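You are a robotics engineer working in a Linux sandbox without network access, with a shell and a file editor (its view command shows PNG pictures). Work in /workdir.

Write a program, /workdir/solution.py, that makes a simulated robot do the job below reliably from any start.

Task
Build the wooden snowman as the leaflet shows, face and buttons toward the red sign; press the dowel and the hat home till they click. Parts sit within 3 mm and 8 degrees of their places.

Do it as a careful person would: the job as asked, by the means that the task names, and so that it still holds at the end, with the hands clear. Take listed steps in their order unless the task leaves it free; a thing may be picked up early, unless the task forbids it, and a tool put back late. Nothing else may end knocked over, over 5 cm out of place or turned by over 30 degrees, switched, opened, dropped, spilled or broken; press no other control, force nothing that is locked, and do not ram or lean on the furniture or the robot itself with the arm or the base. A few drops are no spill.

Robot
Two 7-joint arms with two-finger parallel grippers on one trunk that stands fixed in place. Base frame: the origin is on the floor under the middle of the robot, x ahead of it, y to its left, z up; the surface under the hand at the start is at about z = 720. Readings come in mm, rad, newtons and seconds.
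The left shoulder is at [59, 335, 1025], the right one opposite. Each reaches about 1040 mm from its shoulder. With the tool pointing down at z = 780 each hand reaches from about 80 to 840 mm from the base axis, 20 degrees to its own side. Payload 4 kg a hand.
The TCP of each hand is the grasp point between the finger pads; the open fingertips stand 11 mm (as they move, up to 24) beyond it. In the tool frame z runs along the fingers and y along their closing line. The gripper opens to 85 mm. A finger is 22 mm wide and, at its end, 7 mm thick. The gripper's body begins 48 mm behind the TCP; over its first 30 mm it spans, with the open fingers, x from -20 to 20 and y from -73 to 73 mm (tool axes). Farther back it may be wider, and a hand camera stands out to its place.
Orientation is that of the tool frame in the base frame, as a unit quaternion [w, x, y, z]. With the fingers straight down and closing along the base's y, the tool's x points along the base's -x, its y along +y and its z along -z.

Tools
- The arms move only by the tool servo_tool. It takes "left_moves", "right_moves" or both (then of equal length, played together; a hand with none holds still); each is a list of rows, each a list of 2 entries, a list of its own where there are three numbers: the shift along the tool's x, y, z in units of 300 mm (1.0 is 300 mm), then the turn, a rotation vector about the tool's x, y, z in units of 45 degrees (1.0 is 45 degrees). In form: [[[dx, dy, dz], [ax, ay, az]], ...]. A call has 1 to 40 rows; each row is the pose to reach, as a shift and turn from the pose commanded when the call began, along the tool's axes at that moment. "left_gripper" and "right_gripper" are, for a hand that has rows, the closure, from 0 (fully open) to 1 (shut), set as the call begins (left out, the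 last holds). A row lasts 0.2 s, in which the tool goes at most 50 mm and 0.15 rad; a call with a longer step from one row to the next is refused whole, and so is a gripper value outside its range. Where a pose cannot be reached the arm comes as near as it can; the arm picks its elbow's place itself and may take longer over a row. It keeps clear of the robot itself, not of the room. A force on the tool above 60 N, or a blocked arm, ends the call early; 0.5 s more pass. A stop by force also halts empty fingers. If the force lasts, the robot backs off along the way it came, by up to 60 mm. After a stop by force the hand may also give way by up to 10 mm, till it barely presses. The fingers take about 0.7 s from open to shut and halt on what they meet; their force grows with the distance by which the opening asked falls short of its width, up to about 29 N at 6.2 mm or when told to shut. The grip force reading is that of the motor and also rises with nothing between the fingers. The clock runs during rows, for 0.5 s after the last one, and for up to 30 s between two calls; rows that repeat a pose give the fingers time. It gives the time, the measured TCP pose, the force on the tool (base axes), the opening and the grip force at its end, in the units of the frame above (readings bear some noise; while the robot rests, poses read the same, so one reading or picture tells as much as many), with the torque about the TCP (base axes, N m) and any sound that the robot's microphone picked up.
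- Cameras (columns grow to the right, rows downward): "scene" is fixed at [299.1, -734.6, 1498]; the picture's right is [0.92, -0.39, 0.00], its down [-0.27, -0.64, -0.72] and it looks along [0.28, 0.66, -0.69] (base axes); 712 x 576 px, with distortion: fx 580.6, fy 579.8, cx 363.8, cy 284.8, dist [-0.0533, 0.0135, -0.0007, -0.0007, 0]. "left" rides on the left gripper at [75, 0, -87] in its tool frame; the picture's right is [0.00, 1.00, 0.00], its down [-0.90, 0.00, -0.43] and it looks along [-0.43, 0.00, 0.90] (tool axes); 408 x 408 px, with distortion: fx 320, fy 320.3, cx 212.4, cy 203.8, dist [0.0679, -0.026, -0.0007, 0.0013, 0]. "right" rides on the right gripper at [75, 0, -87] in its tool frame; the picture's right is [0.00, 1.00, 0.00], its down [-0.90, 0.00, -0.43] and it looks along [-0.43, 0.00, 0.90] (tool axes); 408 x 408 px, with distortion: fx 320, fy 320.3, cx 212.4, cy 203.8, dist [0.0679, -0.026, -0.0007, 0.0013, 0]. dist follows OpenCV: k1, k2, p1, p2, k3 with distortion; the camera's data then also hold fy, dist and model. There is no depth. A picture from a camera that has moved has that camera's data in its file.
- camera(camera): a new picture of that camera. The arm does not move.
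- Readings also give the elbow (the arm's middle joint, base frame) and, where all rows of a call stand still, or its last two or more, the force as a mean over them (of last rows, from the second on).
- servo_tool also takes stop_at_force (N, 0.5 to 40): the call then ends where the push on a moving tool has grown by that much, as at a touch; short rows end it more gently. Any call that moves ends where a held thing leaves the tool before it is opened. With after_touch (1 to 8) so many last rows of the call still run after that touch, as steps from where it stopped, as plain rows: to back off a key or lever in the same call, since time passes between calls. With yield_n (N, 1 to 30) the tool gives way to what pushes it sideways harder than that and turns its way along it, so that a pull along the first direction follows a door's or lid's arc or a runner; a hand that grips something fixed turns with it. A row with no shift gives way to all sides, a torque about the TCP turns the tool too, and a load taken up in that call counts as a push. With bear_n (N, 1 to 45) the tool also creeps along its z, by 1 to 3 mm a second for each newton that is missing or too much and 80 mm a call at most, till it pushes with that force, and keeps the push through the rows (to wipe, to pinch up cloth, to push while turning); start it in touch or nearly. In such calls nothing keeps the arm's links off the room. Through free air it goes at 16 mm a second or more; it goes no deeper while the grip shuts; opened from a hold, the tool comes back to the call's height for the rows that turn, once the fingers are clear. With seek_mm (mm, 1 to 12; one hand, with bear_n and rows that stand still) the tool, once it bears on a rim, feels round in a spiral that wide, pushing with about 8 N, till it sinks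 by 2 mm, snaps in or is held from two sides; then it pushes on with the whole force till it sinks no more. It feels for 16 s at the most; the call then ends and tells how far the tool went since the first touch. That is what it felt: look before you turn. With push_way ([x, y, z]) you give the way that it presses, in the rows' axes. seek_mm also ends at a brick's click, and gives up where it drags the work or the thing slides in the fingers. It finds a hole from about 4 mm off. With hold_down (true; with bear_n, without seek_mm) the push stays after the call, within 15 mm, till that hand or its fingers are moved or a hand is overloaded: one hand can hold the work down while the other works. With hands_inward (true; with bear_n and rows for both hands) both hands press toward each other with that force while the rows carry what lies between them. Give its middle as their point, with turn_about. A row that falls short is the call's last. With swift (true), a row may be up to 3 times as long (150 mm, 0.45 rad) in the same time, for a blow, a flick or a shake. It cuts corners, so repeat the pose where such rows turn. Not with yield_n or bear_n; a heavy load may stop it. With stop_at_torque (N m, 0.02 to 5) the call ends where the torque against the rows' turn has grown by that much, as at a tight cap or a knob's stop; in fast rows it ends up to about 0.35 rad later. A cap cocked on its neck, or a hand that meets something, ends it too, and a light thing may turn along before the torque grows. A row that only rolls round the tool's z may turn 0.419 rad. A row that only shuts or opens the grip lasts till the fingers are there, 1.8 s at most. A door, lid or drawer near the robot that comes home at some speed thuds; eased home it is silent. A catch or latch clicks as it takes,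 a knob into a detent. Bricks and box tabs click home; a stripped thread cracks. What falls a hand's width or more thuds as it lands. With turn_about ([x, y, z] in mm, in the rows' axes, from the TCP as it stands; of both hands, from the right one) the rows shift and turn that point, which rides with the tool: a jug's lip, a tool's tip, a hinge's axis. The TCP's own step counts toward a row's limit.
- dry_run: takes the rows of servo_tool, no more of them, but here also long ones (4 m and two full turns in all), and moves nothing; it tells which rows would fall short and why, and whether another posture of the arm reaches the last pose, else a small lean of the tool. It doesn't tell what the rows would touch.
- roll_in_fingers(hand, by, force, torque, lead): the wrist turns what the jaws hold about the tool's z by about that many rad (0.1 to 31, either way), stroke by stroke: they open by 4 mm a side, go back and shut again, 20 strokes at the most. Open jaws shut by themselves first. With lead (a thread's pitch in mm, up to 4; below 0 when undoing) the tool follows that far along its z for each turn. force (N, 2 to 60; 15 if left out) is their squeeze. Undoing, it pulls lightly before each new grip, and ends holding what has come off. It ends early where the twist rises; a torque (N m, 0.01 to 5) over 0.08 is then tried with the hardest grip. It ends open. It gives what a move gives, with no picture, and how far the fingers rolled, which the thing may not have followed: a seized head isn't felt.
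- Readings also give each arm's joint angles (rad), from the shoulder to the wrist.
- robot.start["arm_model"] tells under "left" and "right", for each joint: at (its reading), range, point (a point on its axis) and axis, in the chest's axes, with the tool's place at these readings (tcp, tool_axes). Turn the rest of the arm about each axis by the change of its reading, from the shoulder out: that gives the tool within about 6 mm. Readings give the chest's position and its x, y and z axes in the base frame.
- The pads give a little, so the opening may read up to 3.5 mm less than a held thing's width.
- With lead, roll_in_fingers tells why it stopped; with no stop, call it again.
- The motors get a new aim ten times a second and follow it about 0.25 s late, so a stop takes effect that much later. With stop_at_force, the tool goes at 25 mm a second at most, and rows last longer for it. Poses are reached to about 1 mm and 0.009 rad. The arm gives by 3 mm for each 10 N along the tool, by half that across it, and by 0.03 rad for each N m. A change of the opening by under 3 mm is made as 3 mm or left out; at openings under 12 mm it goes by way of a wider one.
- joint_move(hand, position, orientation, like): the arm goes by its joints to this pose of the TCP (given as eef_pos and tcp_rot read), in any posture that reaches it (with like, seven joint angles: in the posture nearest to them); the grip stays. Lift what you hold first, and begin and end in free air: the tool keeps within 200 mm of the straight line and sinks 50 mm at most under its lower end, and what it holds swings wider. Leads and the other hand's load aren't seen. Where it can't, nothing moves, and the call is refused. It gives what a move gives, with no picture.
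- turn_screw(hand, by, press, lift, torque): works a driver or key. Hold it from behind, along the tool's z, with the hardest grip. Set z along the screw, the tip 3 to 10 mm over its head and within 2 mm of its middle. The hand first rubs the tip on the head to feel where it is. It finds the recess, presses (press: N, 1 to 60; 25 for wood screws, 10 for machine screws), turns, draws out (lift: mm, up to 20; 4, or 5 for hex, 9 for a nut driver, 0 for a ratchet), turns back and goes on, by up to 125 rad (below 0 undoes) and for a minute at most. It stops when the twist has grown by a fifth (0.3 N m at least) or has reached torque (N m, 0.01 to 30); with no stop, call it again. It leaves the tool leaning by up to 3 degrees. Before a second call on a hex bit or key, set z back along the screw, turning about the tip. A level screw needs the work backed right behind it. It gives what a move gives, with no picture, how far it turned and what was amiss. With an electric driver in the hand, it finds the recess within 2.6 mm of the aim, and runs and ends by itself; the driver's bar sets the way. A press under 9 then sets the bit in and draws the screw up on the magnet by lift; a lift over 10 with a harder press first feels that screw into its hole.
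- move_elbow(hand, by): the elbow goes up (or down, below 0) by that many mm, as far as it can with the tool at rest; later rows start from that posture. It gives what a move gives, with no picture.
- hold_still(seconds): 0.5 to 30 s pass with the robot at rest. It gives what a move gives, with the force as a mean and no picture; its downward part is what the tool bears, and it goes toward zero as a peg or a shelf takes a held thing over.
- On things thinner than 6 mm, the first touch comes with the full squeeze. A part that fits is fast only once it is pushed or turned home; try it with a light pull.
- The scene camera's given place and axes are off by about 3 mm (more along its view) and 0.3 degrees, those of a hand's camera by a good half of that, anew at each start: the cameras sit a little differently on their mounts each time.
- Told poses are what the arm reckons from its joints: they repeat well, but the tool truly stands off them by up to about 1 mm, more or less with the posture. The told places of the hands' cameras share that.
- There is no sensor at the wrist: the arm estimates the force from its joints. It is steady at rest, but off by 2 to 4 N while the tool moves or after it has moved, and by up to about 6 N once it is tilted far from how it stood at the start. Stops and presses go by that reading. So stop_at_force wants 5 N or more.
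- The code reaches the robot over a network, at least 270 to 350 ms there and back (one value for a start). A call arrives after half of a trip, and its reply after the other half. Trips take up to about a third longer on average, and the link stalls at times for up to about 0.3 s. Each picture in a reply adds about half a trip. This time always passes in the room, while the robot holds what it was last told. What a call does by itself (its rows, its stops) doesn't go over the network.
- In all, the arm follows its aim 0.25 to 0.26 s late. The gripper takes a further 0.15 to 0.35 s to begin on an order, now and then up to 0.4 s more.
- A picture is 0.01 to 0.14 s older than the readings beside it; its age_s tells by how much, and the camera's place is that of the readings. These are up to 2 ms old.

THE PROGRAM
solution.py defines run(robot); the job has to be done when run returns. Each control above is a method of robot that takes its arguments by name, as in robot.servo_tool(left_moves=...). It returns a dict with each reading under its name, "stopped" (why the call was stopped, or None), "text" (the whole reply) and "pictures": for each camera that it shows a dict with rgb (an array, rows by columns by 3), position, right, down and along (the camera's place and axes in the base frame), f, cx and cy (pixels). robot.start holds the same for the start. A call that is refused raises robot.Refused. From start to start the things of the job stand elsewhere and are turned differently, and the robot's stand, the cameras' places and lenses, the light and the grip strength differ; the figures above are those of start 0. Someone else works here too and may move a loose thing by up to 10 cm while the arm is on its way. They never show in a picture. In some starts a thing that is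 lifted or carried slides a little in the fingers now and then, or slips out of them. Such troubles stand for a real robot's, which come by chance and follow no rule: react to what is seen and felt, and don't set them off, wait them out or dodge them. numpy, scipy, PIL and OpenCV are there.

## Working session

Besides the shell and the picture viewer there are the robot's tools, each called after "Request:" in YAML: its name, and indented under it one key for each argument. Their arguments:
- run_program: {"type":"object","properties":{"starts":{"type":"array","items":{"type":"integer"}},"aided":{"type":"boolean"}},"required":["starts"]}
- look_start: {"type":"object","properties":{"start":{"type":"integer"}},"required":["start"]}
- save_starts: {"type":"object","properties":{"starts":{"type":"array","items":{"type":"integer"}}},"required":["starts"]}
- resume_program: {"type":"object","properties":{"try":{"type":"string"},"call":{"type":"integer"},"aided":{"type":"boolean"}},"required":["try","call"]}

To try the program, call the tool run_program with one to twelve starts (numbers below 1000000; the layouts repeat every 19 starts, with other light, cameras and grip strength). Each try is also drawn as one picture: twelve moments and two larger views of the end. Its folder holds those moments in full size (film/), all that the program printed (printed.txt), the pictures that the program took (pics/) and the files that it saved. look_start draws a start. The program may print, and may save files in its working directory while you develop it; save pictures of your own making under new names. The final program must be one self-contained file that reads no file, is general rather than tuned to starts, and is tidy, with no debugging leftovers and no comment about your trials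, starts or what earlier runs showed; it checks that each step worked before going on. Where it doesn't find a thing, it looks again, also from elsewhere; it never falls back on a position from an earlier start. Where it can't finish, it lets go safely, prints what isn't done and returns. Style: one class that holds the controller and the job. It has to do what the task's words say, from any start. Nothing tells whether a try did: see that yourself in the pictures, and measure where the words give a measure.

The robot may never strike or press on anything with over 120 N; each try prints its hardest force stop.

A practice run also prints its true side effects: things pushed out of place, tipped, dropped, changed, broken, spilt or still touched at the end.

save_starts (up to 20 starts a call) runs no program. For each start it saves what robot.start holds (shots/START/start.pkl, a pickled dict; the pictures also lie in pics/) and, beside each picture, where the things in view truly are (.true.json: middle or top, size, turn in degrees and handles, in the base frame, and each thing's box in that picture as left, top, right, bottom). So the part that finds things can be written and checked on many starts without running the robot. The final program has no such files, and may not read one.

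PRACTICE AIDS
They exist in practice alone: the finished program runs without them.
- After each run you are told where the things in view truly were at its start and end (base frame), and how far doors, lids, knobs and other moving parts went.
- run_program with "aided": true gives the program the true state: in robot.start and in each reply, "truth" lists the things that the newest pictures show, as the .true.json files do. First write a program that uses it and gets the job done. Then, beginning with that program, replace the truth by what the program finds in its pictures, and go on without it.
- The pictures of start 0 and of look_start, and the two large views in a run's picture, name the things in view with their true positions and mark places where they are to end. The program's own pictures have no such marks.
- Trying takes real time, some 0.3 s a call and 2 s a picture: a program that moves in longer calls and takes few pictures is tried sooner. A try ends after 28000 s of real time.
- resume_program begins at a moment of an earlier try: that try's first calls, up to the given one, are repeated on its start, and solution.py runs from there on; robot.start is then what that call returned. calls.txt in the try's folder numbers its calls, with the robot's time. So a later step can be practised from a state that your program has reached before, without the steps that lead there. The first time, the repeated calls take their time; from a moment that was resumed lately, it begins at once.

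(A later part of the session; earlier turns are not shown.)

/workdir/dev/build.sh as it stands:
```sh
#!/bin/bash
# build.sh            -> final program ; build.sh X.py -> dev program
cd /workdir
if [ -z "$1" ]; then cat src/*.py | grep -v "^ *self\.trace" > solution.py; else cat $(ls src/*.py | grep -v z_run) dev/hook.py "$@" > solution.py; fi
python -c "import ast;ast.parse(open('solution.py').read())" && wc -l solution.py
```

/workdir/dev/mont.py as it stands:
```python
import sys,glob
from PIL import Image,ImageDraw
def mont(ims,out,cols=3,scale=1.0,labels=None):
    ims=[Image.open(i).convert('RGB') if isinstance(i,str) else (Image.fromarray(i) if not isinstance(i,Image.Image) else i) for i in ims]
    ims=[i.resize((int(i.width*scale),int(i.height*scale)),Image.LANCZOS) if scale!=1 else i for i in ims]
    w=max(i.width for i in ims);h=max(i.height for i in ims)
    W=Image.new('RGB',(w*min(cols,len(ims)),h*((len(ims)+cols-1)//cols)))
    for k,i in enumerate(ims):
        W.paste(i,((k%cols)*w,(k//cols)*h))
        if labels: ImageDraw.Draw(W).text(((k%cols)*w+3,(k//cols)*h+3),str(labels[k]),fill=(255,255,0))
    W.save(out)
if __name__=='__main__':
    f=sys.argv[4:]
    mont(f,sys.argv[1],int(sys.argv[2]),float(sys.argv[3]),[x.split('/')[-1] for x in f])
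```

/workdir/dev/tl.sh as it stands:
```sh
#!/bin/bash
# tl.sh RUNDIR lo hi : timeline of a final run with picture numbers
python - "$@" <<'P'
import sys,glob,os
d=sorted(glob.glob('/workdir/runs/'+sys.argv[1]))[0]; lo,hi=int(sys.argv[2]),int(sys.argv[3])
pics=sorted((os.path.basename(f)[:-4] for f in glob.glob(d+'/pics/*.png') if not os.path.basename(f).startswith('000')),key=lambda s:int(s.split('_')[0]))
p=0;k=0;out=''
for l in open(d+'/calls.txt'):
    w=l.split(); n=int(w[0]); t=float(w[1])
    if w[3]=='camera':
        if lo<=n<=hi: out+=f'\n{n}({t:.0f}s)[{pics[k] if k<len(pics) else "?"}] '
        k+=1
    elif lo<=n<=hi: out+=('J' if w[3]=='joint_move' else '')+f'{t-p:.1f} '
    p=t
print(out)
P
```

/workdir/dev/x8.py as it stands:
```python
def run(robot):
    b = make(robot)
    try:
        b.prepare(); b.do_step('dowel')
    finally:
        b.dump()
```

Request:
run_program:
  starts: [290,291,292,293,294,295,296,297,298,299,300,301]

```text
start 290: the program ran to its end; ended at 1436 s after 668 calls; force stops 0; side effects: none; picture: runs/084_start290/film.png
truly, at the start (base frame, mm): large ball middle [810.0, 264.0, 743.0], turned -13.0 degrees; buttoned ball middle [482.0, -224.0, 745.0], turned -154.0 degrees; felt scarf middle [434.0, 329.0, 730.0], turned 45.0 degrees; snowman head middle [479.0, 104.0, 742.0], turned -127.0 degrees; hat brim middle [655.0, -285.0, 737.0], turned -90.0 degrees; carrot nose middle [535.0, 205.0, 742.0], turned 180.0 degrees; twig arm middle [515.0, 297.0, 742.0], turned 90.0 degrees; twig arm middle [525.0, -397.0, 742.0], turned -90.0 degrees; long dowel middle [665.0, -185.0, 804.0], turned 180.0 degrees; hat crown middle [668.0, -395.0, 739.0], turned -151.0 degrees; log stand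 middle [595.0, -65.0, 743.0], turned -90.0 degrees; snowman project board middle [575.0, -65.0, 738.0], turned -90.0 degrees; snowman leaflet middle [868.0, -130.0, 853.0], turned -96.0 degrees
truly, at the end (base frame, mm): large ball middle [595.0, -64.0, 769.0], turned -72.0 degrees; buttoned ball middle [595.0, -64.0, 811.0], turned -90.0 degrees; felt scarf middle [600.0, -61.0, 834.0], turned -90.0 degrees; snowman head middle [595.0, -64.0, 854.0], turned -90.0 degrees; hat brim middle [595.0, -64.0, 872.0], turned 147.0 degrees; carrot nose middle [568.0, -63.0, 854.0], turned 179.0 degrees; twig arm middle [595.0, -27.0, 828.0], turned 90.0 degrees; twig arm middle [595.0, -100.0, 828.0], turned -91.0 degrees; hat crown middle [595.0, -64.0, 888.0], turned -91.0 degrees
nose: the fingers missed the nose
The snowman is built.

start 291: the program ran to its end; ended at 1571 s after 734 calls; force stops 0; side effects: none; picture: runs/084_start291/film.png
truly, at the start (base frame, mm): large ball middle [702.0, 187.0, 749.0], turned -85.0 degrees; buttoned ball middle [448.0, -333.0, 745.0], turned -81.0 degrees; felt scarf middle [460.0, 438.0, 730.0], turned -95.0 degrees; snowman head middle [490.0, 221.0, 742.0], turned 102.0 degrees; hat brim middle [655.0, -185.0, 737.0], turned -90.0 degrees; carrot nose middle [535.0, 305.0, 742.0], turned 180.0 degrees; twig arm middle [515.0, 397.0, 742.0], turned 90.0 degrees; twig arm middle [525.0, -297.0, 742.0], turned -90.0 degrees; long dowel middle [665.0, -85.0, 804.0], turned 180.0 degrees; hat crown middle [618.0, -346.0, 739.0], turned -45.0 degrees; log stand middle [595.0, 35.0, 743.0], turned -90.0 degrees; snowman project board middle [575.0, 35.0, 738.0], turned -90.0 degrees; snowman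 leaflet middle [852.0, 57.0, 853.0], turned -90.0 degrees
truly, at the end (base frame, mm): large ball middle [597.0, 36.0, 769.0], turned -144.0 degrees; buttoned ball middle [597.0, 36.0, 811.0], turned -90.0 degrees; felt scarf middle [601.0, 39.0, 834.0], turned -87.0 degrees; snowman head middle [598.0, 36.0, 854.0], turned -89.0 degrees; hat brim middle [598.0, 37.0, 872.0], turned -57.0 degrees; carrot nose middle [571.0, 36.0, 854.0], turned -178.0 degrees; twig arm middle [597.0, 73.0, 828.0], turned 90.0 degrees; twig arm middle [596.0, 0.0, 828.0], turned -90.0 degrees; hat crown middle [598.0, 36.0, 888.0], turned -134.0 degrees
The snowman is built.

start 292: the program ran to its end; ended at 1528 s after 731 calls; force stops 0; side effects: none; picture: runs/084_start292/film.png
truly, at the start (base frame, mm): large ball middle [696.0, 105.0, 749.0], turned 43.0 degrees; buttoned ball middle [496.0, -204.0, 745.0], turned 94.0 degrees; felt scarf middle [494.0, 243.0, 730.0], turned -62.0 degrees; snowman head middle [507.0, 94.0, 742.0], turned 75.0 degrees; hat brim middle [655.0, -235.0, 737.0], turned -90.0 degrees; carrot nose middle [535.0, 255.0, 742.0], turned 180.0 degrees; twig arm middle [515.0, 347.0, 742.0], turned 90.0 degrees; twig arm middle [525.0, -347.0, 742.0], turned -90.0 degrees; long dowel middle [665.0, -135.0, 804.0], turned 180.0 degrees; hat crown middle [583.0, -358.0, 739.0], turned -100.0 degrees; log stand middle [595.0, -15.0, 743.0], turned -90.0 degrees; snowman project board middle [575.0, -15.0, 738.0], turned -90.0 degrees
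truly, at the end (base frame, mm): large ball middle [596.0, -16.0, 769.0], turned 134.0 degrees; buttoned ball middle [597.0, -16.0, 811.0], turned -89.0 degrees; felt scarf middle [601.0, -14.0, 834.0], turned -89.0 degrees; snowman head middle [597.0, -16.0, 854.0], turned -89.0 degrees; hat brim middle [597.0, -16.0, 872.0], turned 172.0 degrees; carrot nose middle [570.0, -17.0, 854.0], turned -178.0 degrees; twig arm middle [596.0, 20.0, 828.0], turned 91.0 degrees; twig arm middle [598.0, -53.0, 828.0], turned -88.0 degrees; hat crown middle [597.0, -16.0, 888.0], turned -161.0 degrees
brim: the brim slipped out of the fingers
left twig: the left twig slipped out of the fingers
The snowman is built.

start 293: the program ran to its end; ended at 2941 s after 1198 calls; force stops 0; side effects: snow head on the floor; picture: runs/084_start293/film.png
truly, at the start (base frame, mm): large ball middle [616.0, 158.0, 749.0], turned 70.0 degrees; buttoned ball middle [586.0, -317.0, 745.0], turned 147.0 degrees; felt scarf middle [546.0, 300.0, 730.0], turned -92.0 degrees; snowman head middle [433.0, -216.0, 742.0], turned -113.0 degrees; hat brim middle [655.0, -285.0, 737.0], turned -90.0 degrees; carrot nose middle [535.0, 205.0, 742.0], turned 180.0 degrees; twig arm middle [515.0, 297.0, 742.0], turned 90.0 degrees; twig arm middle [525.0, -397.0, 742.0], turned -90.0 degrees; long dowel middle [665.0, -185.0, 804.0], turned 180.0 degrees; hat crown middle [631.0, -396.0, 739.0], turned -169.0 degrees; log stand middle [595.0, -65.0, 743.0], turned -90.0 degrees; snowman project board middle [575.0, -65.0, 738.0], turned -90.0 degrees
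truly, at the end (base frame, mm): large ball middle [595.0, -63.0, 769.0], turned 159.0 degrees; buttoned ball middle [596.0, -63.0, 811.0], turned -90.0 degrees; felt scarf middle [600.0, -61.0, 834.0], turned -91.0 degrees; snowman head middle [289.0, -211.0, 16.0], turned -116.0 degrees; hat brim middle [655.0, -285.0, 737.0], turned -90.0 degrees; carrot nose middle [535.0, 205.0, 742.0], turned -180.0 degrees; twig arm middle [515.0, 297.0, 742.0], turned 90.0 degrees; twig arm middle [525.0, -397.0, 742.0], turned -90.0 degrees; long dowel middle [595.0, -63.0, 810.0], turned -90.0 degrees; hat crown middle [631.0, -396.0, 739.0], turned -169.0 degrees
dowel: the dowel slipped out of the fingers
head: cannot find the head
head: cannot find the head
head: cannot find the head
head: cannot find the head
head: cannot find the head
head: cannot find the head
head: cannot find the head
head: cannot find the head
head: cannot find the head
head: cannot find the head
head: cannot find the head
head: cannot find the head
head: cannot find the head
head: cannot find the head
head: cannot find the head
head: cannot find the head
head: cannot find the head
head: cannot find the head
head: cannot find the head
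head: cannot find the head
Not done: head, brim, crown, nose, left twig, right twig

start 294: the program ran to its end; ended at 1486 s after 705 calls; force stops 0; side effects: none; picture: runs/084_start294/film.png
truly, at the start (base frame, mm): large ball middle [695.0, -111.0, 749.0], turned -166.0 degrees; buttoned ball middle [433.0, -198.0, 745.0], turned -52.0 degrees; felt scarf middle [646.0, 294.0, 730.0], turned 123.0 degrees; snowman head middle [525.0, 51.0, 742.0], turned -54.0 degrees; hat brim middle [655.0, -285.0, 737.0], turned -90.0 degrees; carrot nose middle [535.0, 205.0, 742.0], turned 180.0 degrees; twig arm middle [515.0, 297.0, 742.0], turned 90.0 degrees; twig arm middle [525.0, -397.0, 742.0], turned -90.0 degrees; long dowel middle [665.0, -185.0, 804.0], turned 180.0 degrees; hat crown middle [639.0, -431.0, 739.0], turned 27.0 degrees; log stand middle [595.0, -65.0, 743.0], turned -90.0 degrees; snowman project board middle [575.0, -65.0, 738.0], turned -90.0 degrees; snowman leaflet middle [859.0, -136.0, 853.0], turned -92.0 degrees
truly, at the end (base frame, mm): large ball middle [594.0, -66.0, 769.0], turned 104.0 degrees; buttoned ball middle [594.0, -66.0, 811.0], turned -92.0 degrees; felt scarf middle [599.0, -63.0, 834.0], turned -92.0 degrees; snowman head middle [595.0, -65.0, 854.0], turned -88.0 degrees; hat brim middle [595.0, -65.0, 872.0], turned -144.0 degrees; carrot nose middle [568.0, -66.0, 854.0], turned -179.0 degrees; twig arm middle [595.0, -29.0, 828.0], turned 89.0 degrees; twig arm middle [593.0, -102.0, 828.0], turned -92.0 degrees; hat crown middle [594.0, -65.0, 888.0], turned 178.0 degrees
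The snowman is built.

start 295: the program ran to its end; ended at 1453 s after 697 calls; force stops 0; side effects: none; picture: runs/084_start295/film.png
truly, at the start (base frame, mm): large ball middle [671.0, 57.0, 749.0], turned -143.0 degrees; buttoned ball middle [499.0, 37.0, 745.0], turned 97.0 degrees; felt scarf middle [684.0, 268.0, 730.0], turned -136.0 degrees; snowman head middle [522.0, 115.0, 742.0], turned 112.0 degrees; hat brim middle [705.0, -285.0, 737.0], turned -90.0 degrees; carrot nose middle [585.0, 205.0, 742.0], turned 180.0 degrees; twig arm middle [565.0, 297.0, 742.0], turned 90.0 degrees; twig arm middle [575.0, -397.0, 742.0], turned -90.0 degrees; long dowel middle [715.0, -185.0, 804.0], turned -180.0 degrees; hat crown middle [715.0, -461.0, 739.0], turned -67.0 degrees; log stand middle [645.0, -65.0, 743.0], turned -90.0 degrees; snowman project board middle [625.0, -65.0, 738.0], turned -90.0 degrees
truly, at the end (base frame, mm): large ball middle [647.0, -65.0, 769.0], turned -54.0 degrees; buttoned ball middle [646.0, -64.0, 811.0], turned -90.0 degrees; felt scarf middle [651.0, -61.0, 834.0], turned -90.0 degrees; snowman head middle [647.0, -64.0, 854.0], turned -90.0 degrees; hat brim middle [647.0, -64.0, 872.0], turned 61.0 degrees; carrot nose middle [620.0, -64.0, 854.0], turned 179.0 degrees; twig arm middle [646.0, -27.0, 828.0], turned 90.0 degrees; twig arm middle [646.0, -101.0, 828.0], turned -91.0 degrees; hat crown middle [647.0, -64.0, 888.0], turned -37.0 degrees
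The snowman is built.

start 296: the program ran to its end; ended at 1453 s after 674 calls; force stops 0; side effects: none; picture: runs/084_start296/film.png
truly, at the start (base frame, mm): large ball middle [782.0, 270.0, 743.0], turned 124.0 degrees; buttoned ball middle [448.0, -374.0, 745.0], turned 144.0 degrees; felt scarf middle [472.0, 290.0, 730.0], turned 123.0 degrees; snowman head middle [368.0, 158.0, 736.0], turned -81.0 degrees; hat brim middle [655.0, -285.0, 737.0], turned -90.0 degrees; carrot nose middle [535.0, 205.0, 742.0], turned 180.0 degrees; twig arm middle [515.0, 297.0, 742.0], turned 90.0 degrees; twig arm middle [525.0, -397.0, 742.0], turned -90.0 degrees; long dowel middle [665.0, -185.0, 804.0], turned 180.0 degrees; hat crown middle [593.0, -370.0, 739.0], turned -24.0 degrees; log stand middle [595.0, -65.0, 743.0], turned -90.0 degrees; snowman project board middle [575.0, -65.0, 738.0], turned -90.0 degrees; snowman leaflet middle [850.0, -26.0, 853.0], turned -91.0 degrees
truly, at the end (base frame, mm): large ball middle [595.0, -65.0, 769.0], turned 125.0 degrees; buttoned ball middle [595.0, -64.0, 811.0], turned -90.0 degrees; felt scarf middle [599.0, -62.0, 834.0], turned -90.0 degrees; snowman head middle [595.0, -64.0, 854.0], turned -90.0 degrees; hat brim middle [594.0, -64.0, 872.0], turned -61.0 degrees; carrot nose middle [568.0, -65.0, 854.0], turned -179.0 degrees; twig arm middle [595.0, -28.0, 828.0], turned 90.0 degrees; twig arm middle [595.0, -101.0, 828.0], turned -89.0 degrees; hat crown middle [595.0, -64.0, 888.0], turned -25.0 degrees
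The snowman is built.

start 297: the program ran to its end; ended at 1627 s after 782 calls; force stops 0; side effects: none; picture: runs/084_start297/film.png
truly, at the start (base frame, mm): large ball middle [620.0, 38.0, 749.0], turned 47.0 degrees; buttoned ball middle [472.0, -452.0, 745.0], turned 18.0 degrees; felt scarf middle [455.0, 219.0, 730.0], turned 145.0 degrees; snowman head middle [509.0, 18.0, 742.0], turned 30.0 degrees; hat brim middle [655.0, -335.0, 737.0], turned -90.0 degrees; carrot nose middle [535.0, 155.0, 742.0], turned 180.0 degrees; twig arm middle [515.0, 247.0, 742.0], turned 90.0 degrees; twig arm middle [525.0, -447.0, 742.0], turned -90.0 degrees; long dowel middle [665.0, -235.0, 804.0], turned 180.0 degrees; hat crown middle [628.0, -447.0, 739.0], turned 52.0 degrees; log stand middle [595.0, -115.0, 743.0], turned -90.0 degrees; snowman project board middle [575.0, -115.0, 738.0], turned -90.0 degrees
truly, at the end (base frame, mm): large ball middle [595.0, -117.0, 769.0], turned 108.0 degrees; buttoned ball middle [595.0, -117.0, 811.0], turned -91.0 degrees; felt scarf middle [600.0, -115.0, 834.0], turned -90.0 degrees; snowman head middle [596.0, -117.0, 854.0], turned -90.0 degrees; hat brim middle [596.0, -117.0, 872.0], turned -91.0 degrees; carrot nose middle [569.0, -116.0, 854.0], turned 179.0 degrees; twig arm middle [596.0, -81.0, 828.0], turned 90.0 degrees; twig arm middle [595.0, -154.0, 828.0], turned -90.0 degrees; hat crown middle [595.0, -117.0, 888.0], turned -100.0 degrees; log stand middle [595.0, -117.0, 743.0], turned -91.0 degrees; snowman project board middle [575.0, -115.0, 738.0], turned -90.0 degrees
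nose: the nose slipped out of the fingers
The snowman is built.

start 298: the program ran to its end; ended at 1554 s after 728 calls; force stops 0; side effects: none; picture: runs/084_start298/film.png
truly, at the start (base frame, mm): large ball middle [687.0, 76.0, 749.0], turned -77.0 degrees; buttoned ball middle [536.0, 1.0, 745.0], turned 81.0 degrees; felt scarf middle [603.0, 317.0, 730.0], turned -165.0 degrees; snowman head middle [605.0, -3.0, 742.0], turned 79.0 degrees; hat brim middle [705.0, -335.0, 737.0], turned -90.0 degrees; carrot nose middle [585.0, 155.0, 742.0], turned 180.0 degrees; twig arm middle [565.0, 247.0, 742.0], turned 90.0 degrees; twig arm middle [575.0, -447.0, 742.0], turned -90.0 degrees; long dowel middle [715.0, -235.0, 804.0], turned 180.0 degrees; hat crown middle [615.0, -447.0, 739.0], turned 174.0 degrees; log stand middle [645.0, -115.0, 743.0], turned -90.0 degrees; snowman project board middle [625.0, -115.0, 738.0], turned -90.0 degrees; snowman leaflet middle [906.0, -96.0, 853.0], turned -93.0 degrees
truly, at the end (base frame, mm): large ball middle [646.0, -116.0, 769.0], turned -166.0 degrees; buttoned ball middle [647.0, -116.0, 811.0], turned -92.0 degrees; felt scarf middle [651.0, -113.0, 834.0], turned -92.0 degrees; snowman head middle [647.0, -115.0, 854.0], turned -92.0 degrees; hat brim middle [647.0, -115.0, 872.0], turned -32.0 degrees; carrot nose middle [620.0, -115.0, 854.0], turned 178.0 degrees; twig arm middle [648.0, -79.0, 828.0], turned 88.0 degrees; twig arm middle [646.0, -153.0, 828.0], turned -91.0 degrees; hat crown middle [646.0, -116.0, 888.0], turned 114.0 degrees
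The snowman is built.

start 299: the program ran to its end; ended at 1696 s after 668 calls; force stops 0; side effects: none; picture: runs/084_start299/film.png
truly, at the start (base frame, mm): large ball middle [666.0, 128.0, 749.0], turned 78.0 degrees; buttoned ball middle [595.0, -299.0, 745.0], turned 8.0 degrees; felt scarf middle [513.0, 346.0, 730.0], turned -103.0 degrees; snowman head middle [637.0, 40.0, 742.0], turned -106.0 degrees; hat brim middle [705.0, -285.0, 737.0], turned -90.0 degrees; carrot nose middle [585.0, 205.0, 742.0], turned 180.0 degrees; twig arm middle [565.0, 297.0, 742.0], turned 90.0 degrees; twig arm middle [575.0, -397.0, 742.0], turned -90.0 degrees; long dowel middle [715.0, -185.0, 804.0], turned 180.0 degrees; hat crown middle [677.0, -346.0, 739.0], turned -74.0 degrees; log stand middle [645.0, -65.0, 743.0], turned -90.0 degrees; snowman project board middle [625.0, -65.0, 738.0], turned -90.0 degrees
truly, at the end (base frame, mm): large ball middle [666.0, 128.0, 749.0], turned 78.0 degrees; buttoned ball middle [595.0, -299.0, 745.0], turned 8.0 degrees; felt scarf middle [513.0, 346.0, 730.0], turned -103.0 degrees; snowman head middle [637.0, 40.0, 742.0], turned -106.0 degrees; hat brim middle [705.0, -285.0, 737.0], turned -90.0 degrees; carrot nose middle [585.0, 205.0, 742.0], turned -180.0 degrees; twig arm middle [565.0, 297.0, 742.0], turned 90.0 degrees; twig arm middle [575.0, -397.0, 742.0], turned -90.0 degrees; long dowel middle [658.0, -86.0, 755.0], turned 59.0 degrees; hat crown middle [677.0, -346.0, 739.0], turned -74.0 degrees
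dowel: the dowel is no longer where it was
dowel: the dowel is no longer where it was
dowel: the dowel is no longer where it was
dowel: the fingers met something on their way to the dowel
dowel: the dowel is no longer where it was
dowel: the dowel is no longer where it was
dowel: cannot find the dowel
dowel: the dowel is no longer where it was
dowel: the dowel is no longer where it was
dowel: the dowel is no longer where it was
dowel: the fingers met something on their way to the dowel
dowel: the dowel is no longer where it was
dowel: cannot find the dowel
Not done: dowel, large ball, buttoned ball, scarf, head, brim, crown, nose, left twig, right twig

start 300: the program ran to its end; ended at 1793 s after 820 calls; force stops 0; side effects: none; picture: runs/084_start300/film.png
truly, at the start (base frame, mm): large ball middle [647.0, 185.0, 749.0], turned -19.0 degrees; buttoned ball middle [566.0, -180.0, 745.0], turned -157.0 degrees; felt scarf middle [420.0, 322.0, 728.0], turned -43.0 degrees; snowman head middle [365.0, 238.0, 736.0], turned 7.0 degrees; hat brim middle [655.0, -235.0, 737.0], turned -90.0 degrees; carrot nose middle [535.0, 255.0, 742.0], turned 180.0 degrees; twig arm middle [515.0, 347.0, 742.0], turned 90.0 degrees; twig arm middle [525.0, -347.0, 742.0], turned -90.0 degrees; long dowel middle [665.0, -135.0, 804.0], turned 180.0 degrees; hat crown middle [664.0, -398.0, 739.0], turned -166.0 degrees; log stand middle [595.0, -15.0, 743.0], turned -90.0 degrees; snowman project board middle [575.0, -15.0, 738.0], turned -90.0 degrees
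truly, at the end (base frame, mm): large ball middle [596.0, -15.0, 769.0], turned 41.0 degrees; buttoned ball middle [596.0, -15.0, 811.0], turned -91.0 degrees; felt scarf middle [601.0, -13.0, 834.0], turned -91.0 degrees; snowman head middle [597.0, -16.0, 854.0], turned -90.0 degrees; hat brim middle [597.0, -15.0, 872.0], turned -29.0 degrees; carrot nose middle [570.0, -16.0, 854.0], turned -179.0 degrees; twig arm middle [597.0, 22.0, 828.0], turned 89.0 degrees; twig arm middle [596.0, -52.0, 828.0], turned -90.0 degrees; hat crown middle [597.0, -15.0, 888.0], turned -18.0 degrees
buttoned ball: there is no free way to the snowman with the buttoned ball
The snowman is built.

start 301: the program ran to its end; ended at 1440 s after 711 calls; force stops 0; side effects: none; picture: runs/084_start301/film.png
truly, at the start (base frame, mm): large ball middle [697.0, 123.0, 749.0], turned -78.0 degrees; buttoned ball middle [440.0, -86.0, 745.0], turned -94.0 degrees; felt scarf middle [422.0, 218.0, 729.0], turned 101.0 degrees; snowman head middle [496.0, 18.0, 742.0], turned -93.0 degrees; hat brim middle [655.0, -335.0, 737.0], turned -90.0 degrees; carrot nose middle [535.0, 155.0, 742.0], turned 180.0 degrees; twig arm middle [515.0, 247.0, 742.0], turned 90.0 degrees; twig arm middle [525.0, -447.0, 742.0], turned -90.0 degrees; long dowel middle [665.0, -235.0, 804.0], turned 180.0 degrees; hat crown middle [590.0, -388.0, 739.0], turned -54.0 degrees; log stand middle [595.0, -115.0, 743.0], turned -90.0 degrees; snowman project board middle [575.0, -115.0, 738.0], turned -90.0 degrees
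truly, at the end (base frame, mm): large ball middle [595.0, -115.0, 769.0], turned -18.0 degrees; buttoned ball middle [595.0, -115.0, 811.0], turned -92.0 degrees; felt scarf middle [600.0, -112.0, 834.0], turned -92.0 degrees; snowman head middle [595.0, -115.0, 854.0], turned -92.0 degrees; hat brim middle [595.0, -115.0, 872.0], turned 119.0 degrees; carrot nose middle [568.0, -114.0, 854.0], turned 177.0 degrees; twig arm middle [597.0, -78.0, 828.0], turned 87.0 degrees; twig arm middle [594.0, -151.0, 828.0], turned -92.0 degrees; hat crown middle [595.0, -115.0, 888.0], turned 5.0 degrees; log stand middle [595.0, -115.0, 743.0], turned -90.0 degrees; snowman project board middle [575.0, -115.0, 738.0], turned -90.0 degrees
right twig: the right twig slipped out of the fingers
The snowman is built.
```

```bash
cd /workdir; ls runs/084_start299 runs/084_start299/pics | head -12; dev/tl.sh 084_start299 28 200 | tr '\n' '|' | cut -c1-2600; echo; dev/tl.sh 084_start293 28 170 | tr '\n' '|' | cut -c1-2200
```

```text
runs/084_start299:
calls.txt
film
film.png
pics
printed.txt
solution.py

runs/084_start299/pics:
000_left.json
000_left.png
000_right.json
2.3 |29(65s)[038_right] 4.0 |31(69s)[040_right] 3.1 3.4 |34(76s)[044_right] 2.0 1.2 1.3 1.9 2.0 3.0 |41(88s)[053_right] 2.5 1.2 1.3 1.2 1.2 1.2 1.2 1.2 1.2 1.2 1.4 1.4 1.2 1.2 1.2 1.3 1.2 1.2 1.2 1.2 1.2 1.2 1.2 1.2 1.6 1.8 2.1 2.0 |70(126s)[088_right] 6.3 |72(133s)[091_right] 2.8 J6.6 2.5 |76(145s)[096_right] 3.7 |78(149s)[098_right] 4.5 |80(154s)[101_left] 3.4 |82(158s)[103_right] 3.0 |84(161s)[105_right] 2.4 |86(164s)[108_left] 18.9 |88(183s)[111_right] 3.4 |90(187s)[113_left] 5.3 |92(192s)[115_right] 1.7 J7.8 1.4 |96(204s)[121_right] 3.5 |98(207s)[123_left] 13.9 |100(222s)[126_right] 7.1 2.6 |103(232s)[129_right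] 5.4 2.0 4.6 |107(244s)[134_right] 2.3 3.5 |110(250s)[138_right] 3.4 |112(254s)[140_right] 3.1 |114(257s)[142_right] 3.1 3.9 |117(264s)[146_right] 2.3 3.6 |120(271s)[149_right] 3.4 |122(274s)[151_right] 5.5 |124(280s)[154_right] 2.9 3.9 |127(287s)[157_right] 2.6 4.2 |130(295s)[160_right] 4.0 |132(299s)[163_right] 3.0 |134(302s)[165_right] 3.9 1.9 1.8 1.2 1.2 1.2 1.2 1.2 1.2 1.2 1.2 1.8 2.3 4.0 |149(328s)[181_right] 3.7 |151(332s)[184_right] 3.6 |153(336s)[186_right] 3.1 3.0 |156(342s)[189_right] 2.1 1.2 1.2 1.2 1.8 2.1 4.2 |164(356s)[198_right] 4.1 |166(361s)[200_right] 3.1 |168(364s)[202_right] 3.0 3.0 |171(370s)[206_right] 2.3 4.3 |174(377s)[209_right] 3.2 |176(381s)[211_right] 4.2 |178(385s)[213_right] 3.0 5.0 2.2 |182(396s)[218_right] 2.5 4.3 |185(403s)[221_right] 3.2 |187(406s)[223_right] 3.0 |189(410s)[225_right] 3.7 1.8 1.8 1.2 1.3 1.2 1.2 1.2 1.2 1.2 1.2 |

2.3 |29(66s)[038_right] 4.2 |31(71s)[040_right] 3.0 2.6 |34(77s)[044_right] 2.0 1.3 1.3 1.6 2.0 4.0 2.3 3.7 |43(95s)[056_right] 1.6 |45(97s)[059_right] 3.4 |47(101s)[061_right] 4.5 |49(106s)[064_left] 5.4 2.9 |52(114s)[068_right] 2.4 |54(117s)[070_right] 3.2 |56(120s)[073_left] 8.9 |58(130s)[076_right] 4.1 |60(134s)[078_left] 2.5 J5.4 1.5 |64(144s)[083_right] 3.9 |66(148s)[086_right] 3.5 |68(152s)[089_left] 14.0 J3.8 2.3 |72(172s)[094_right] 2.9 |74(176s)[097_right] 3.3 2.1 5.2 2.4 |79(189s)[103_left] 2.0 1.2 1.3 1.6 1.7 5.9 2.8 |87(206s)[112_left] 2.4 1.3 1.2 1.3 1.2 1.2 1.3 1.2 1.3 1.2 1.5 1.4 1.3 1.2 1.2 1.3 1.2 1.2 1.3 1.3 1.3 1.2 1.2 1.3 1.2 1.3 1.3 1.2 1.3 1.2 1.5 1.6 1.9 3.2 J5.6 1.6 5.1 |125(266s)[155_right] 5.5 |127(272s)[157_right] 3.7 |129(276s)[160_right] 2.6 3.7 1.2 1.3 1.2 1.2 1.2 1.3 1.2 1.2 1.3 1.3 1.2 1.2 1.4 1.9 2.1 4.9 |148(308s)[181_right] 3.3 |150(311s)[183_right] 5.0 |152(316s)[185_right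] 2.4 3.0 |155(322s)[188_left] 3.5 |157(326s)[191_left] 8.9 1.6 2.8 J10.1 2.6 |163(352s)[198_left] 2.1 1.2 1.3 2.3 1.7 6.9 |170(368s)[206_left] |
```

View /workdir/runs/084_start299/film.png

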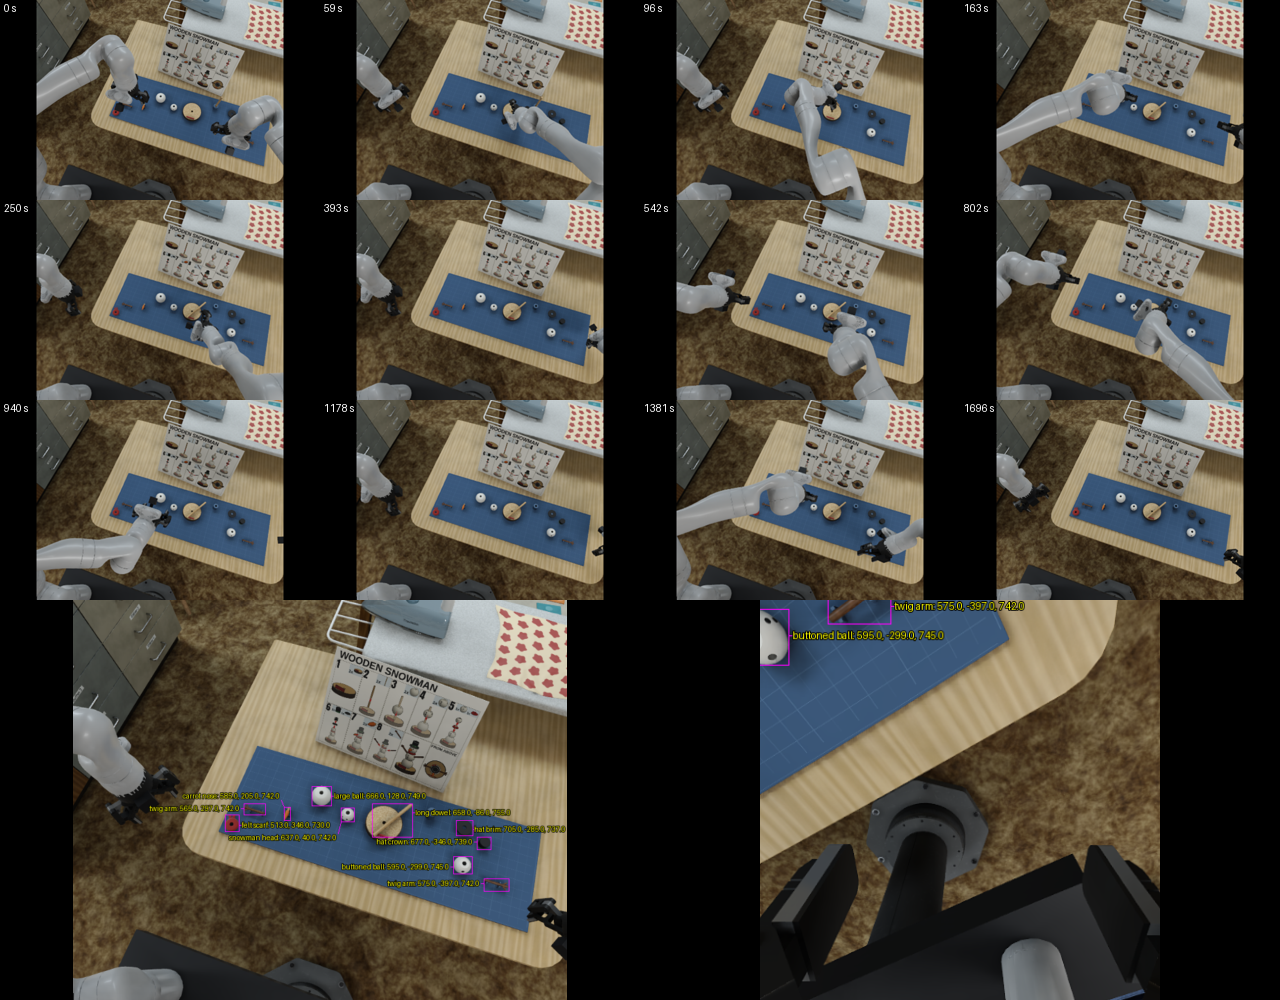

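```bash
cd /workdir && (echo "TRIES = 3"; cat dev/x8.py) > dev/x8b.py && dev/build.sh dev/x8b.py; P=runs/084_start299/pics; python dev/mont.py /tmp/a.png 4 1 $P/053_right.png $P/088_right.png $P/091_right.png $P/111_right.png $P/113_left.png $P/126_right.png $P/129_right.png $P/134_right.png; P=runs/084_start293/pics; python dev/mont.py /tmp/b.png 4 1 $P/044_right.png $P/056_right.png $P/068_right.png $P/070_right.png $P/083_right.png $P/086_right.png $P/094_right.png $P/103_left.png
```

```text
2189 solution.py
```

View /tmp/a.png

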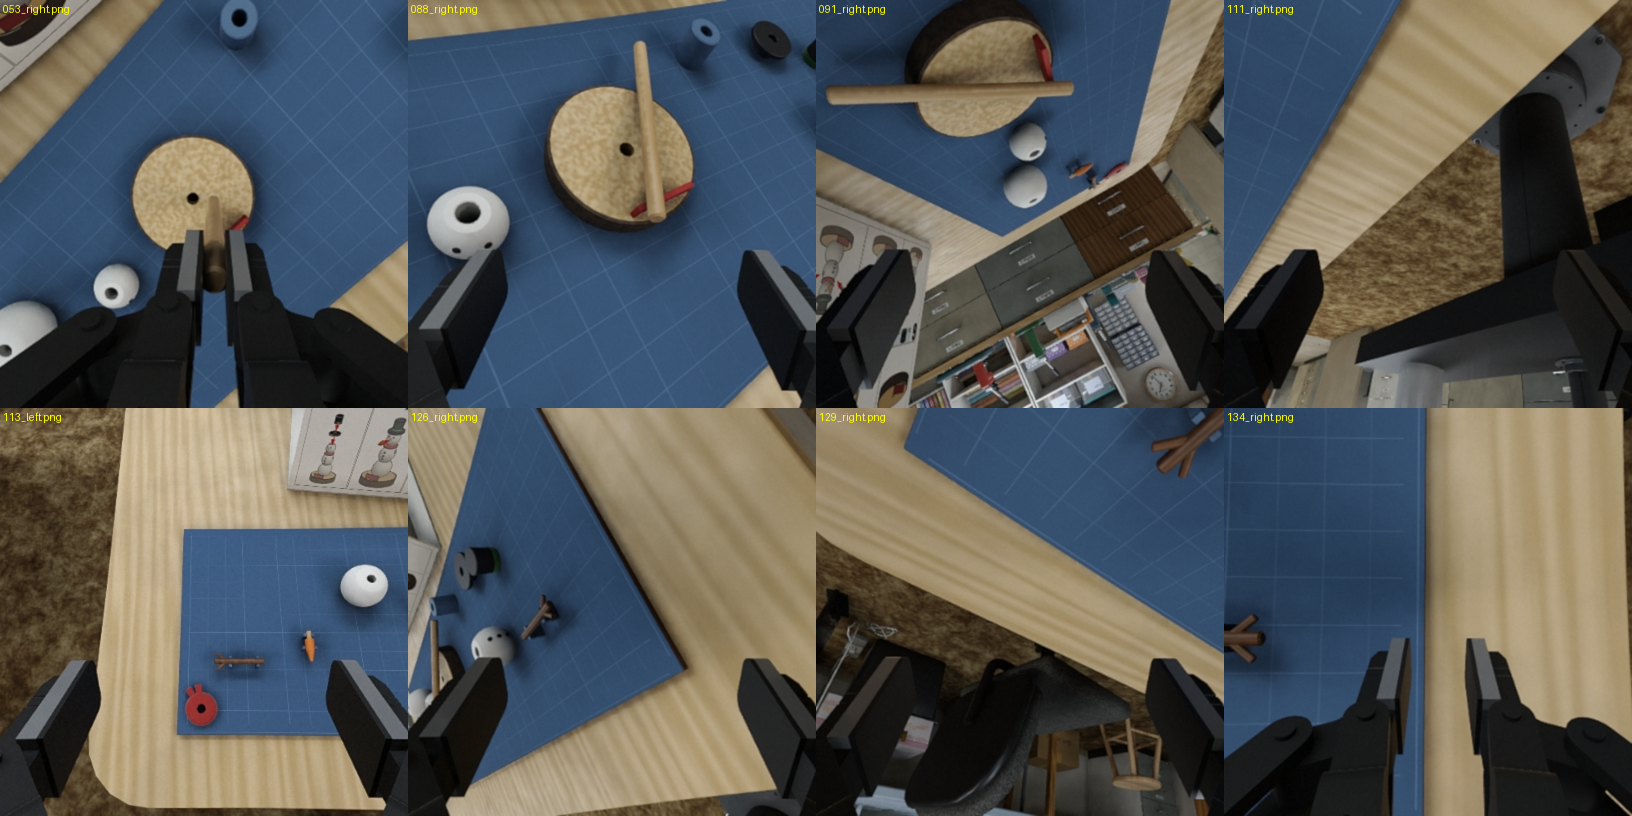

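View /tmp/b.png

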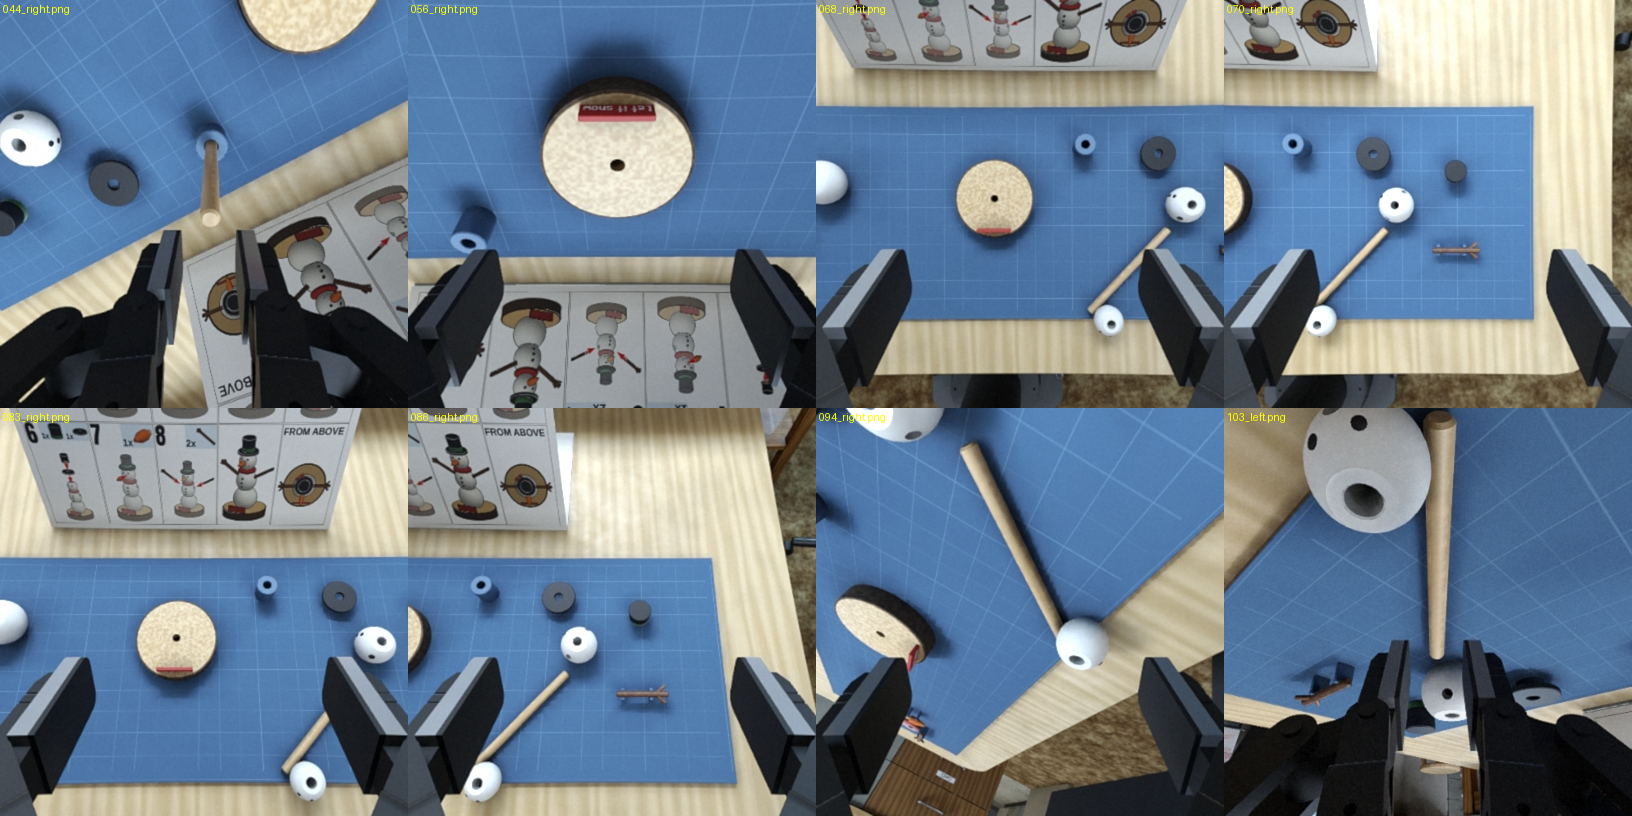

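Request:
run_program:
  starts: [299]
  aided: true

```text
start 299: the program ran to its end; ended at 208 s after 112 calls; force stops 0; side effects: none; picture: runs/085_start299/film.png
truly, at the start (base frame, mm): large ball middle [666.0, 128.0, 749.0], turned 78.0 degrees; buttoned ball middle [595.0, -299.0, 745.0], turned 8.0 degrees; felt scarf middle [513.0, 346.0, 730.0], turned -103.0 degrees; snowman head middle [637.0, 40.0, 742.0], turned -106.0 degrees; hat brim middle [705.0, -285.0, 737.0], turned -90.0 degrees; carrot nose middle [585.0, 205.0, 742.0], turned 180.0 degrees; twig arm middle [565.0, 297.0, 742.0], turned 90.0 degrees; twig arm middle [575.0, -397.0, 742.0], turned -90.0 degrees; long dowel middle [715.0, -185.0, 804.0], turned 180.0 degrees; hat crown middle [677.0, -346.0, 739.0], turned -74.0 degrees; log stand middle [645.0, -65.0, 743.0], turned -90.0 degrees; snowman project board middle [625.0, -65.0, 738.0], turned -90.0 degrees
truly, at the end (base frame, mm): large ball middle [666.0, 128.0, 749.0], turned 78.0 degrees; buttoned ball middle [595.0, -299.0, 745.0], turned 8.0 degrees; felt scarf middle [513.0, 346.0, 730.0], turned -103.0 degrees; snowman head middle [637.0, 40.0, 742.0], turned -106.0 degrees; hat brim middle [705.0, -285.0, 737.0], turned -90.0 degrees; carrot nose middle [585.0, 205.0, 742.0], turned 180.0 degrees; twig arm middle [565.0, 297.0, 742.0], turned 90.0 degrees; twig arm middle [575.0, -397.0, 742.0], turned -90.0 degrees; long dowel middle [645.0, -65.0, 810.0], turned 120.0 degrees; log stand middle [645.0, -65.0, 743.0], turned -90.0 degrees; snowman project board middle [625.0, -65.0, 738.0], turned -90.0 degrees; snowman leaflet middle [917.0, -10.0, 853.0], turned -97.0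 degrees
```

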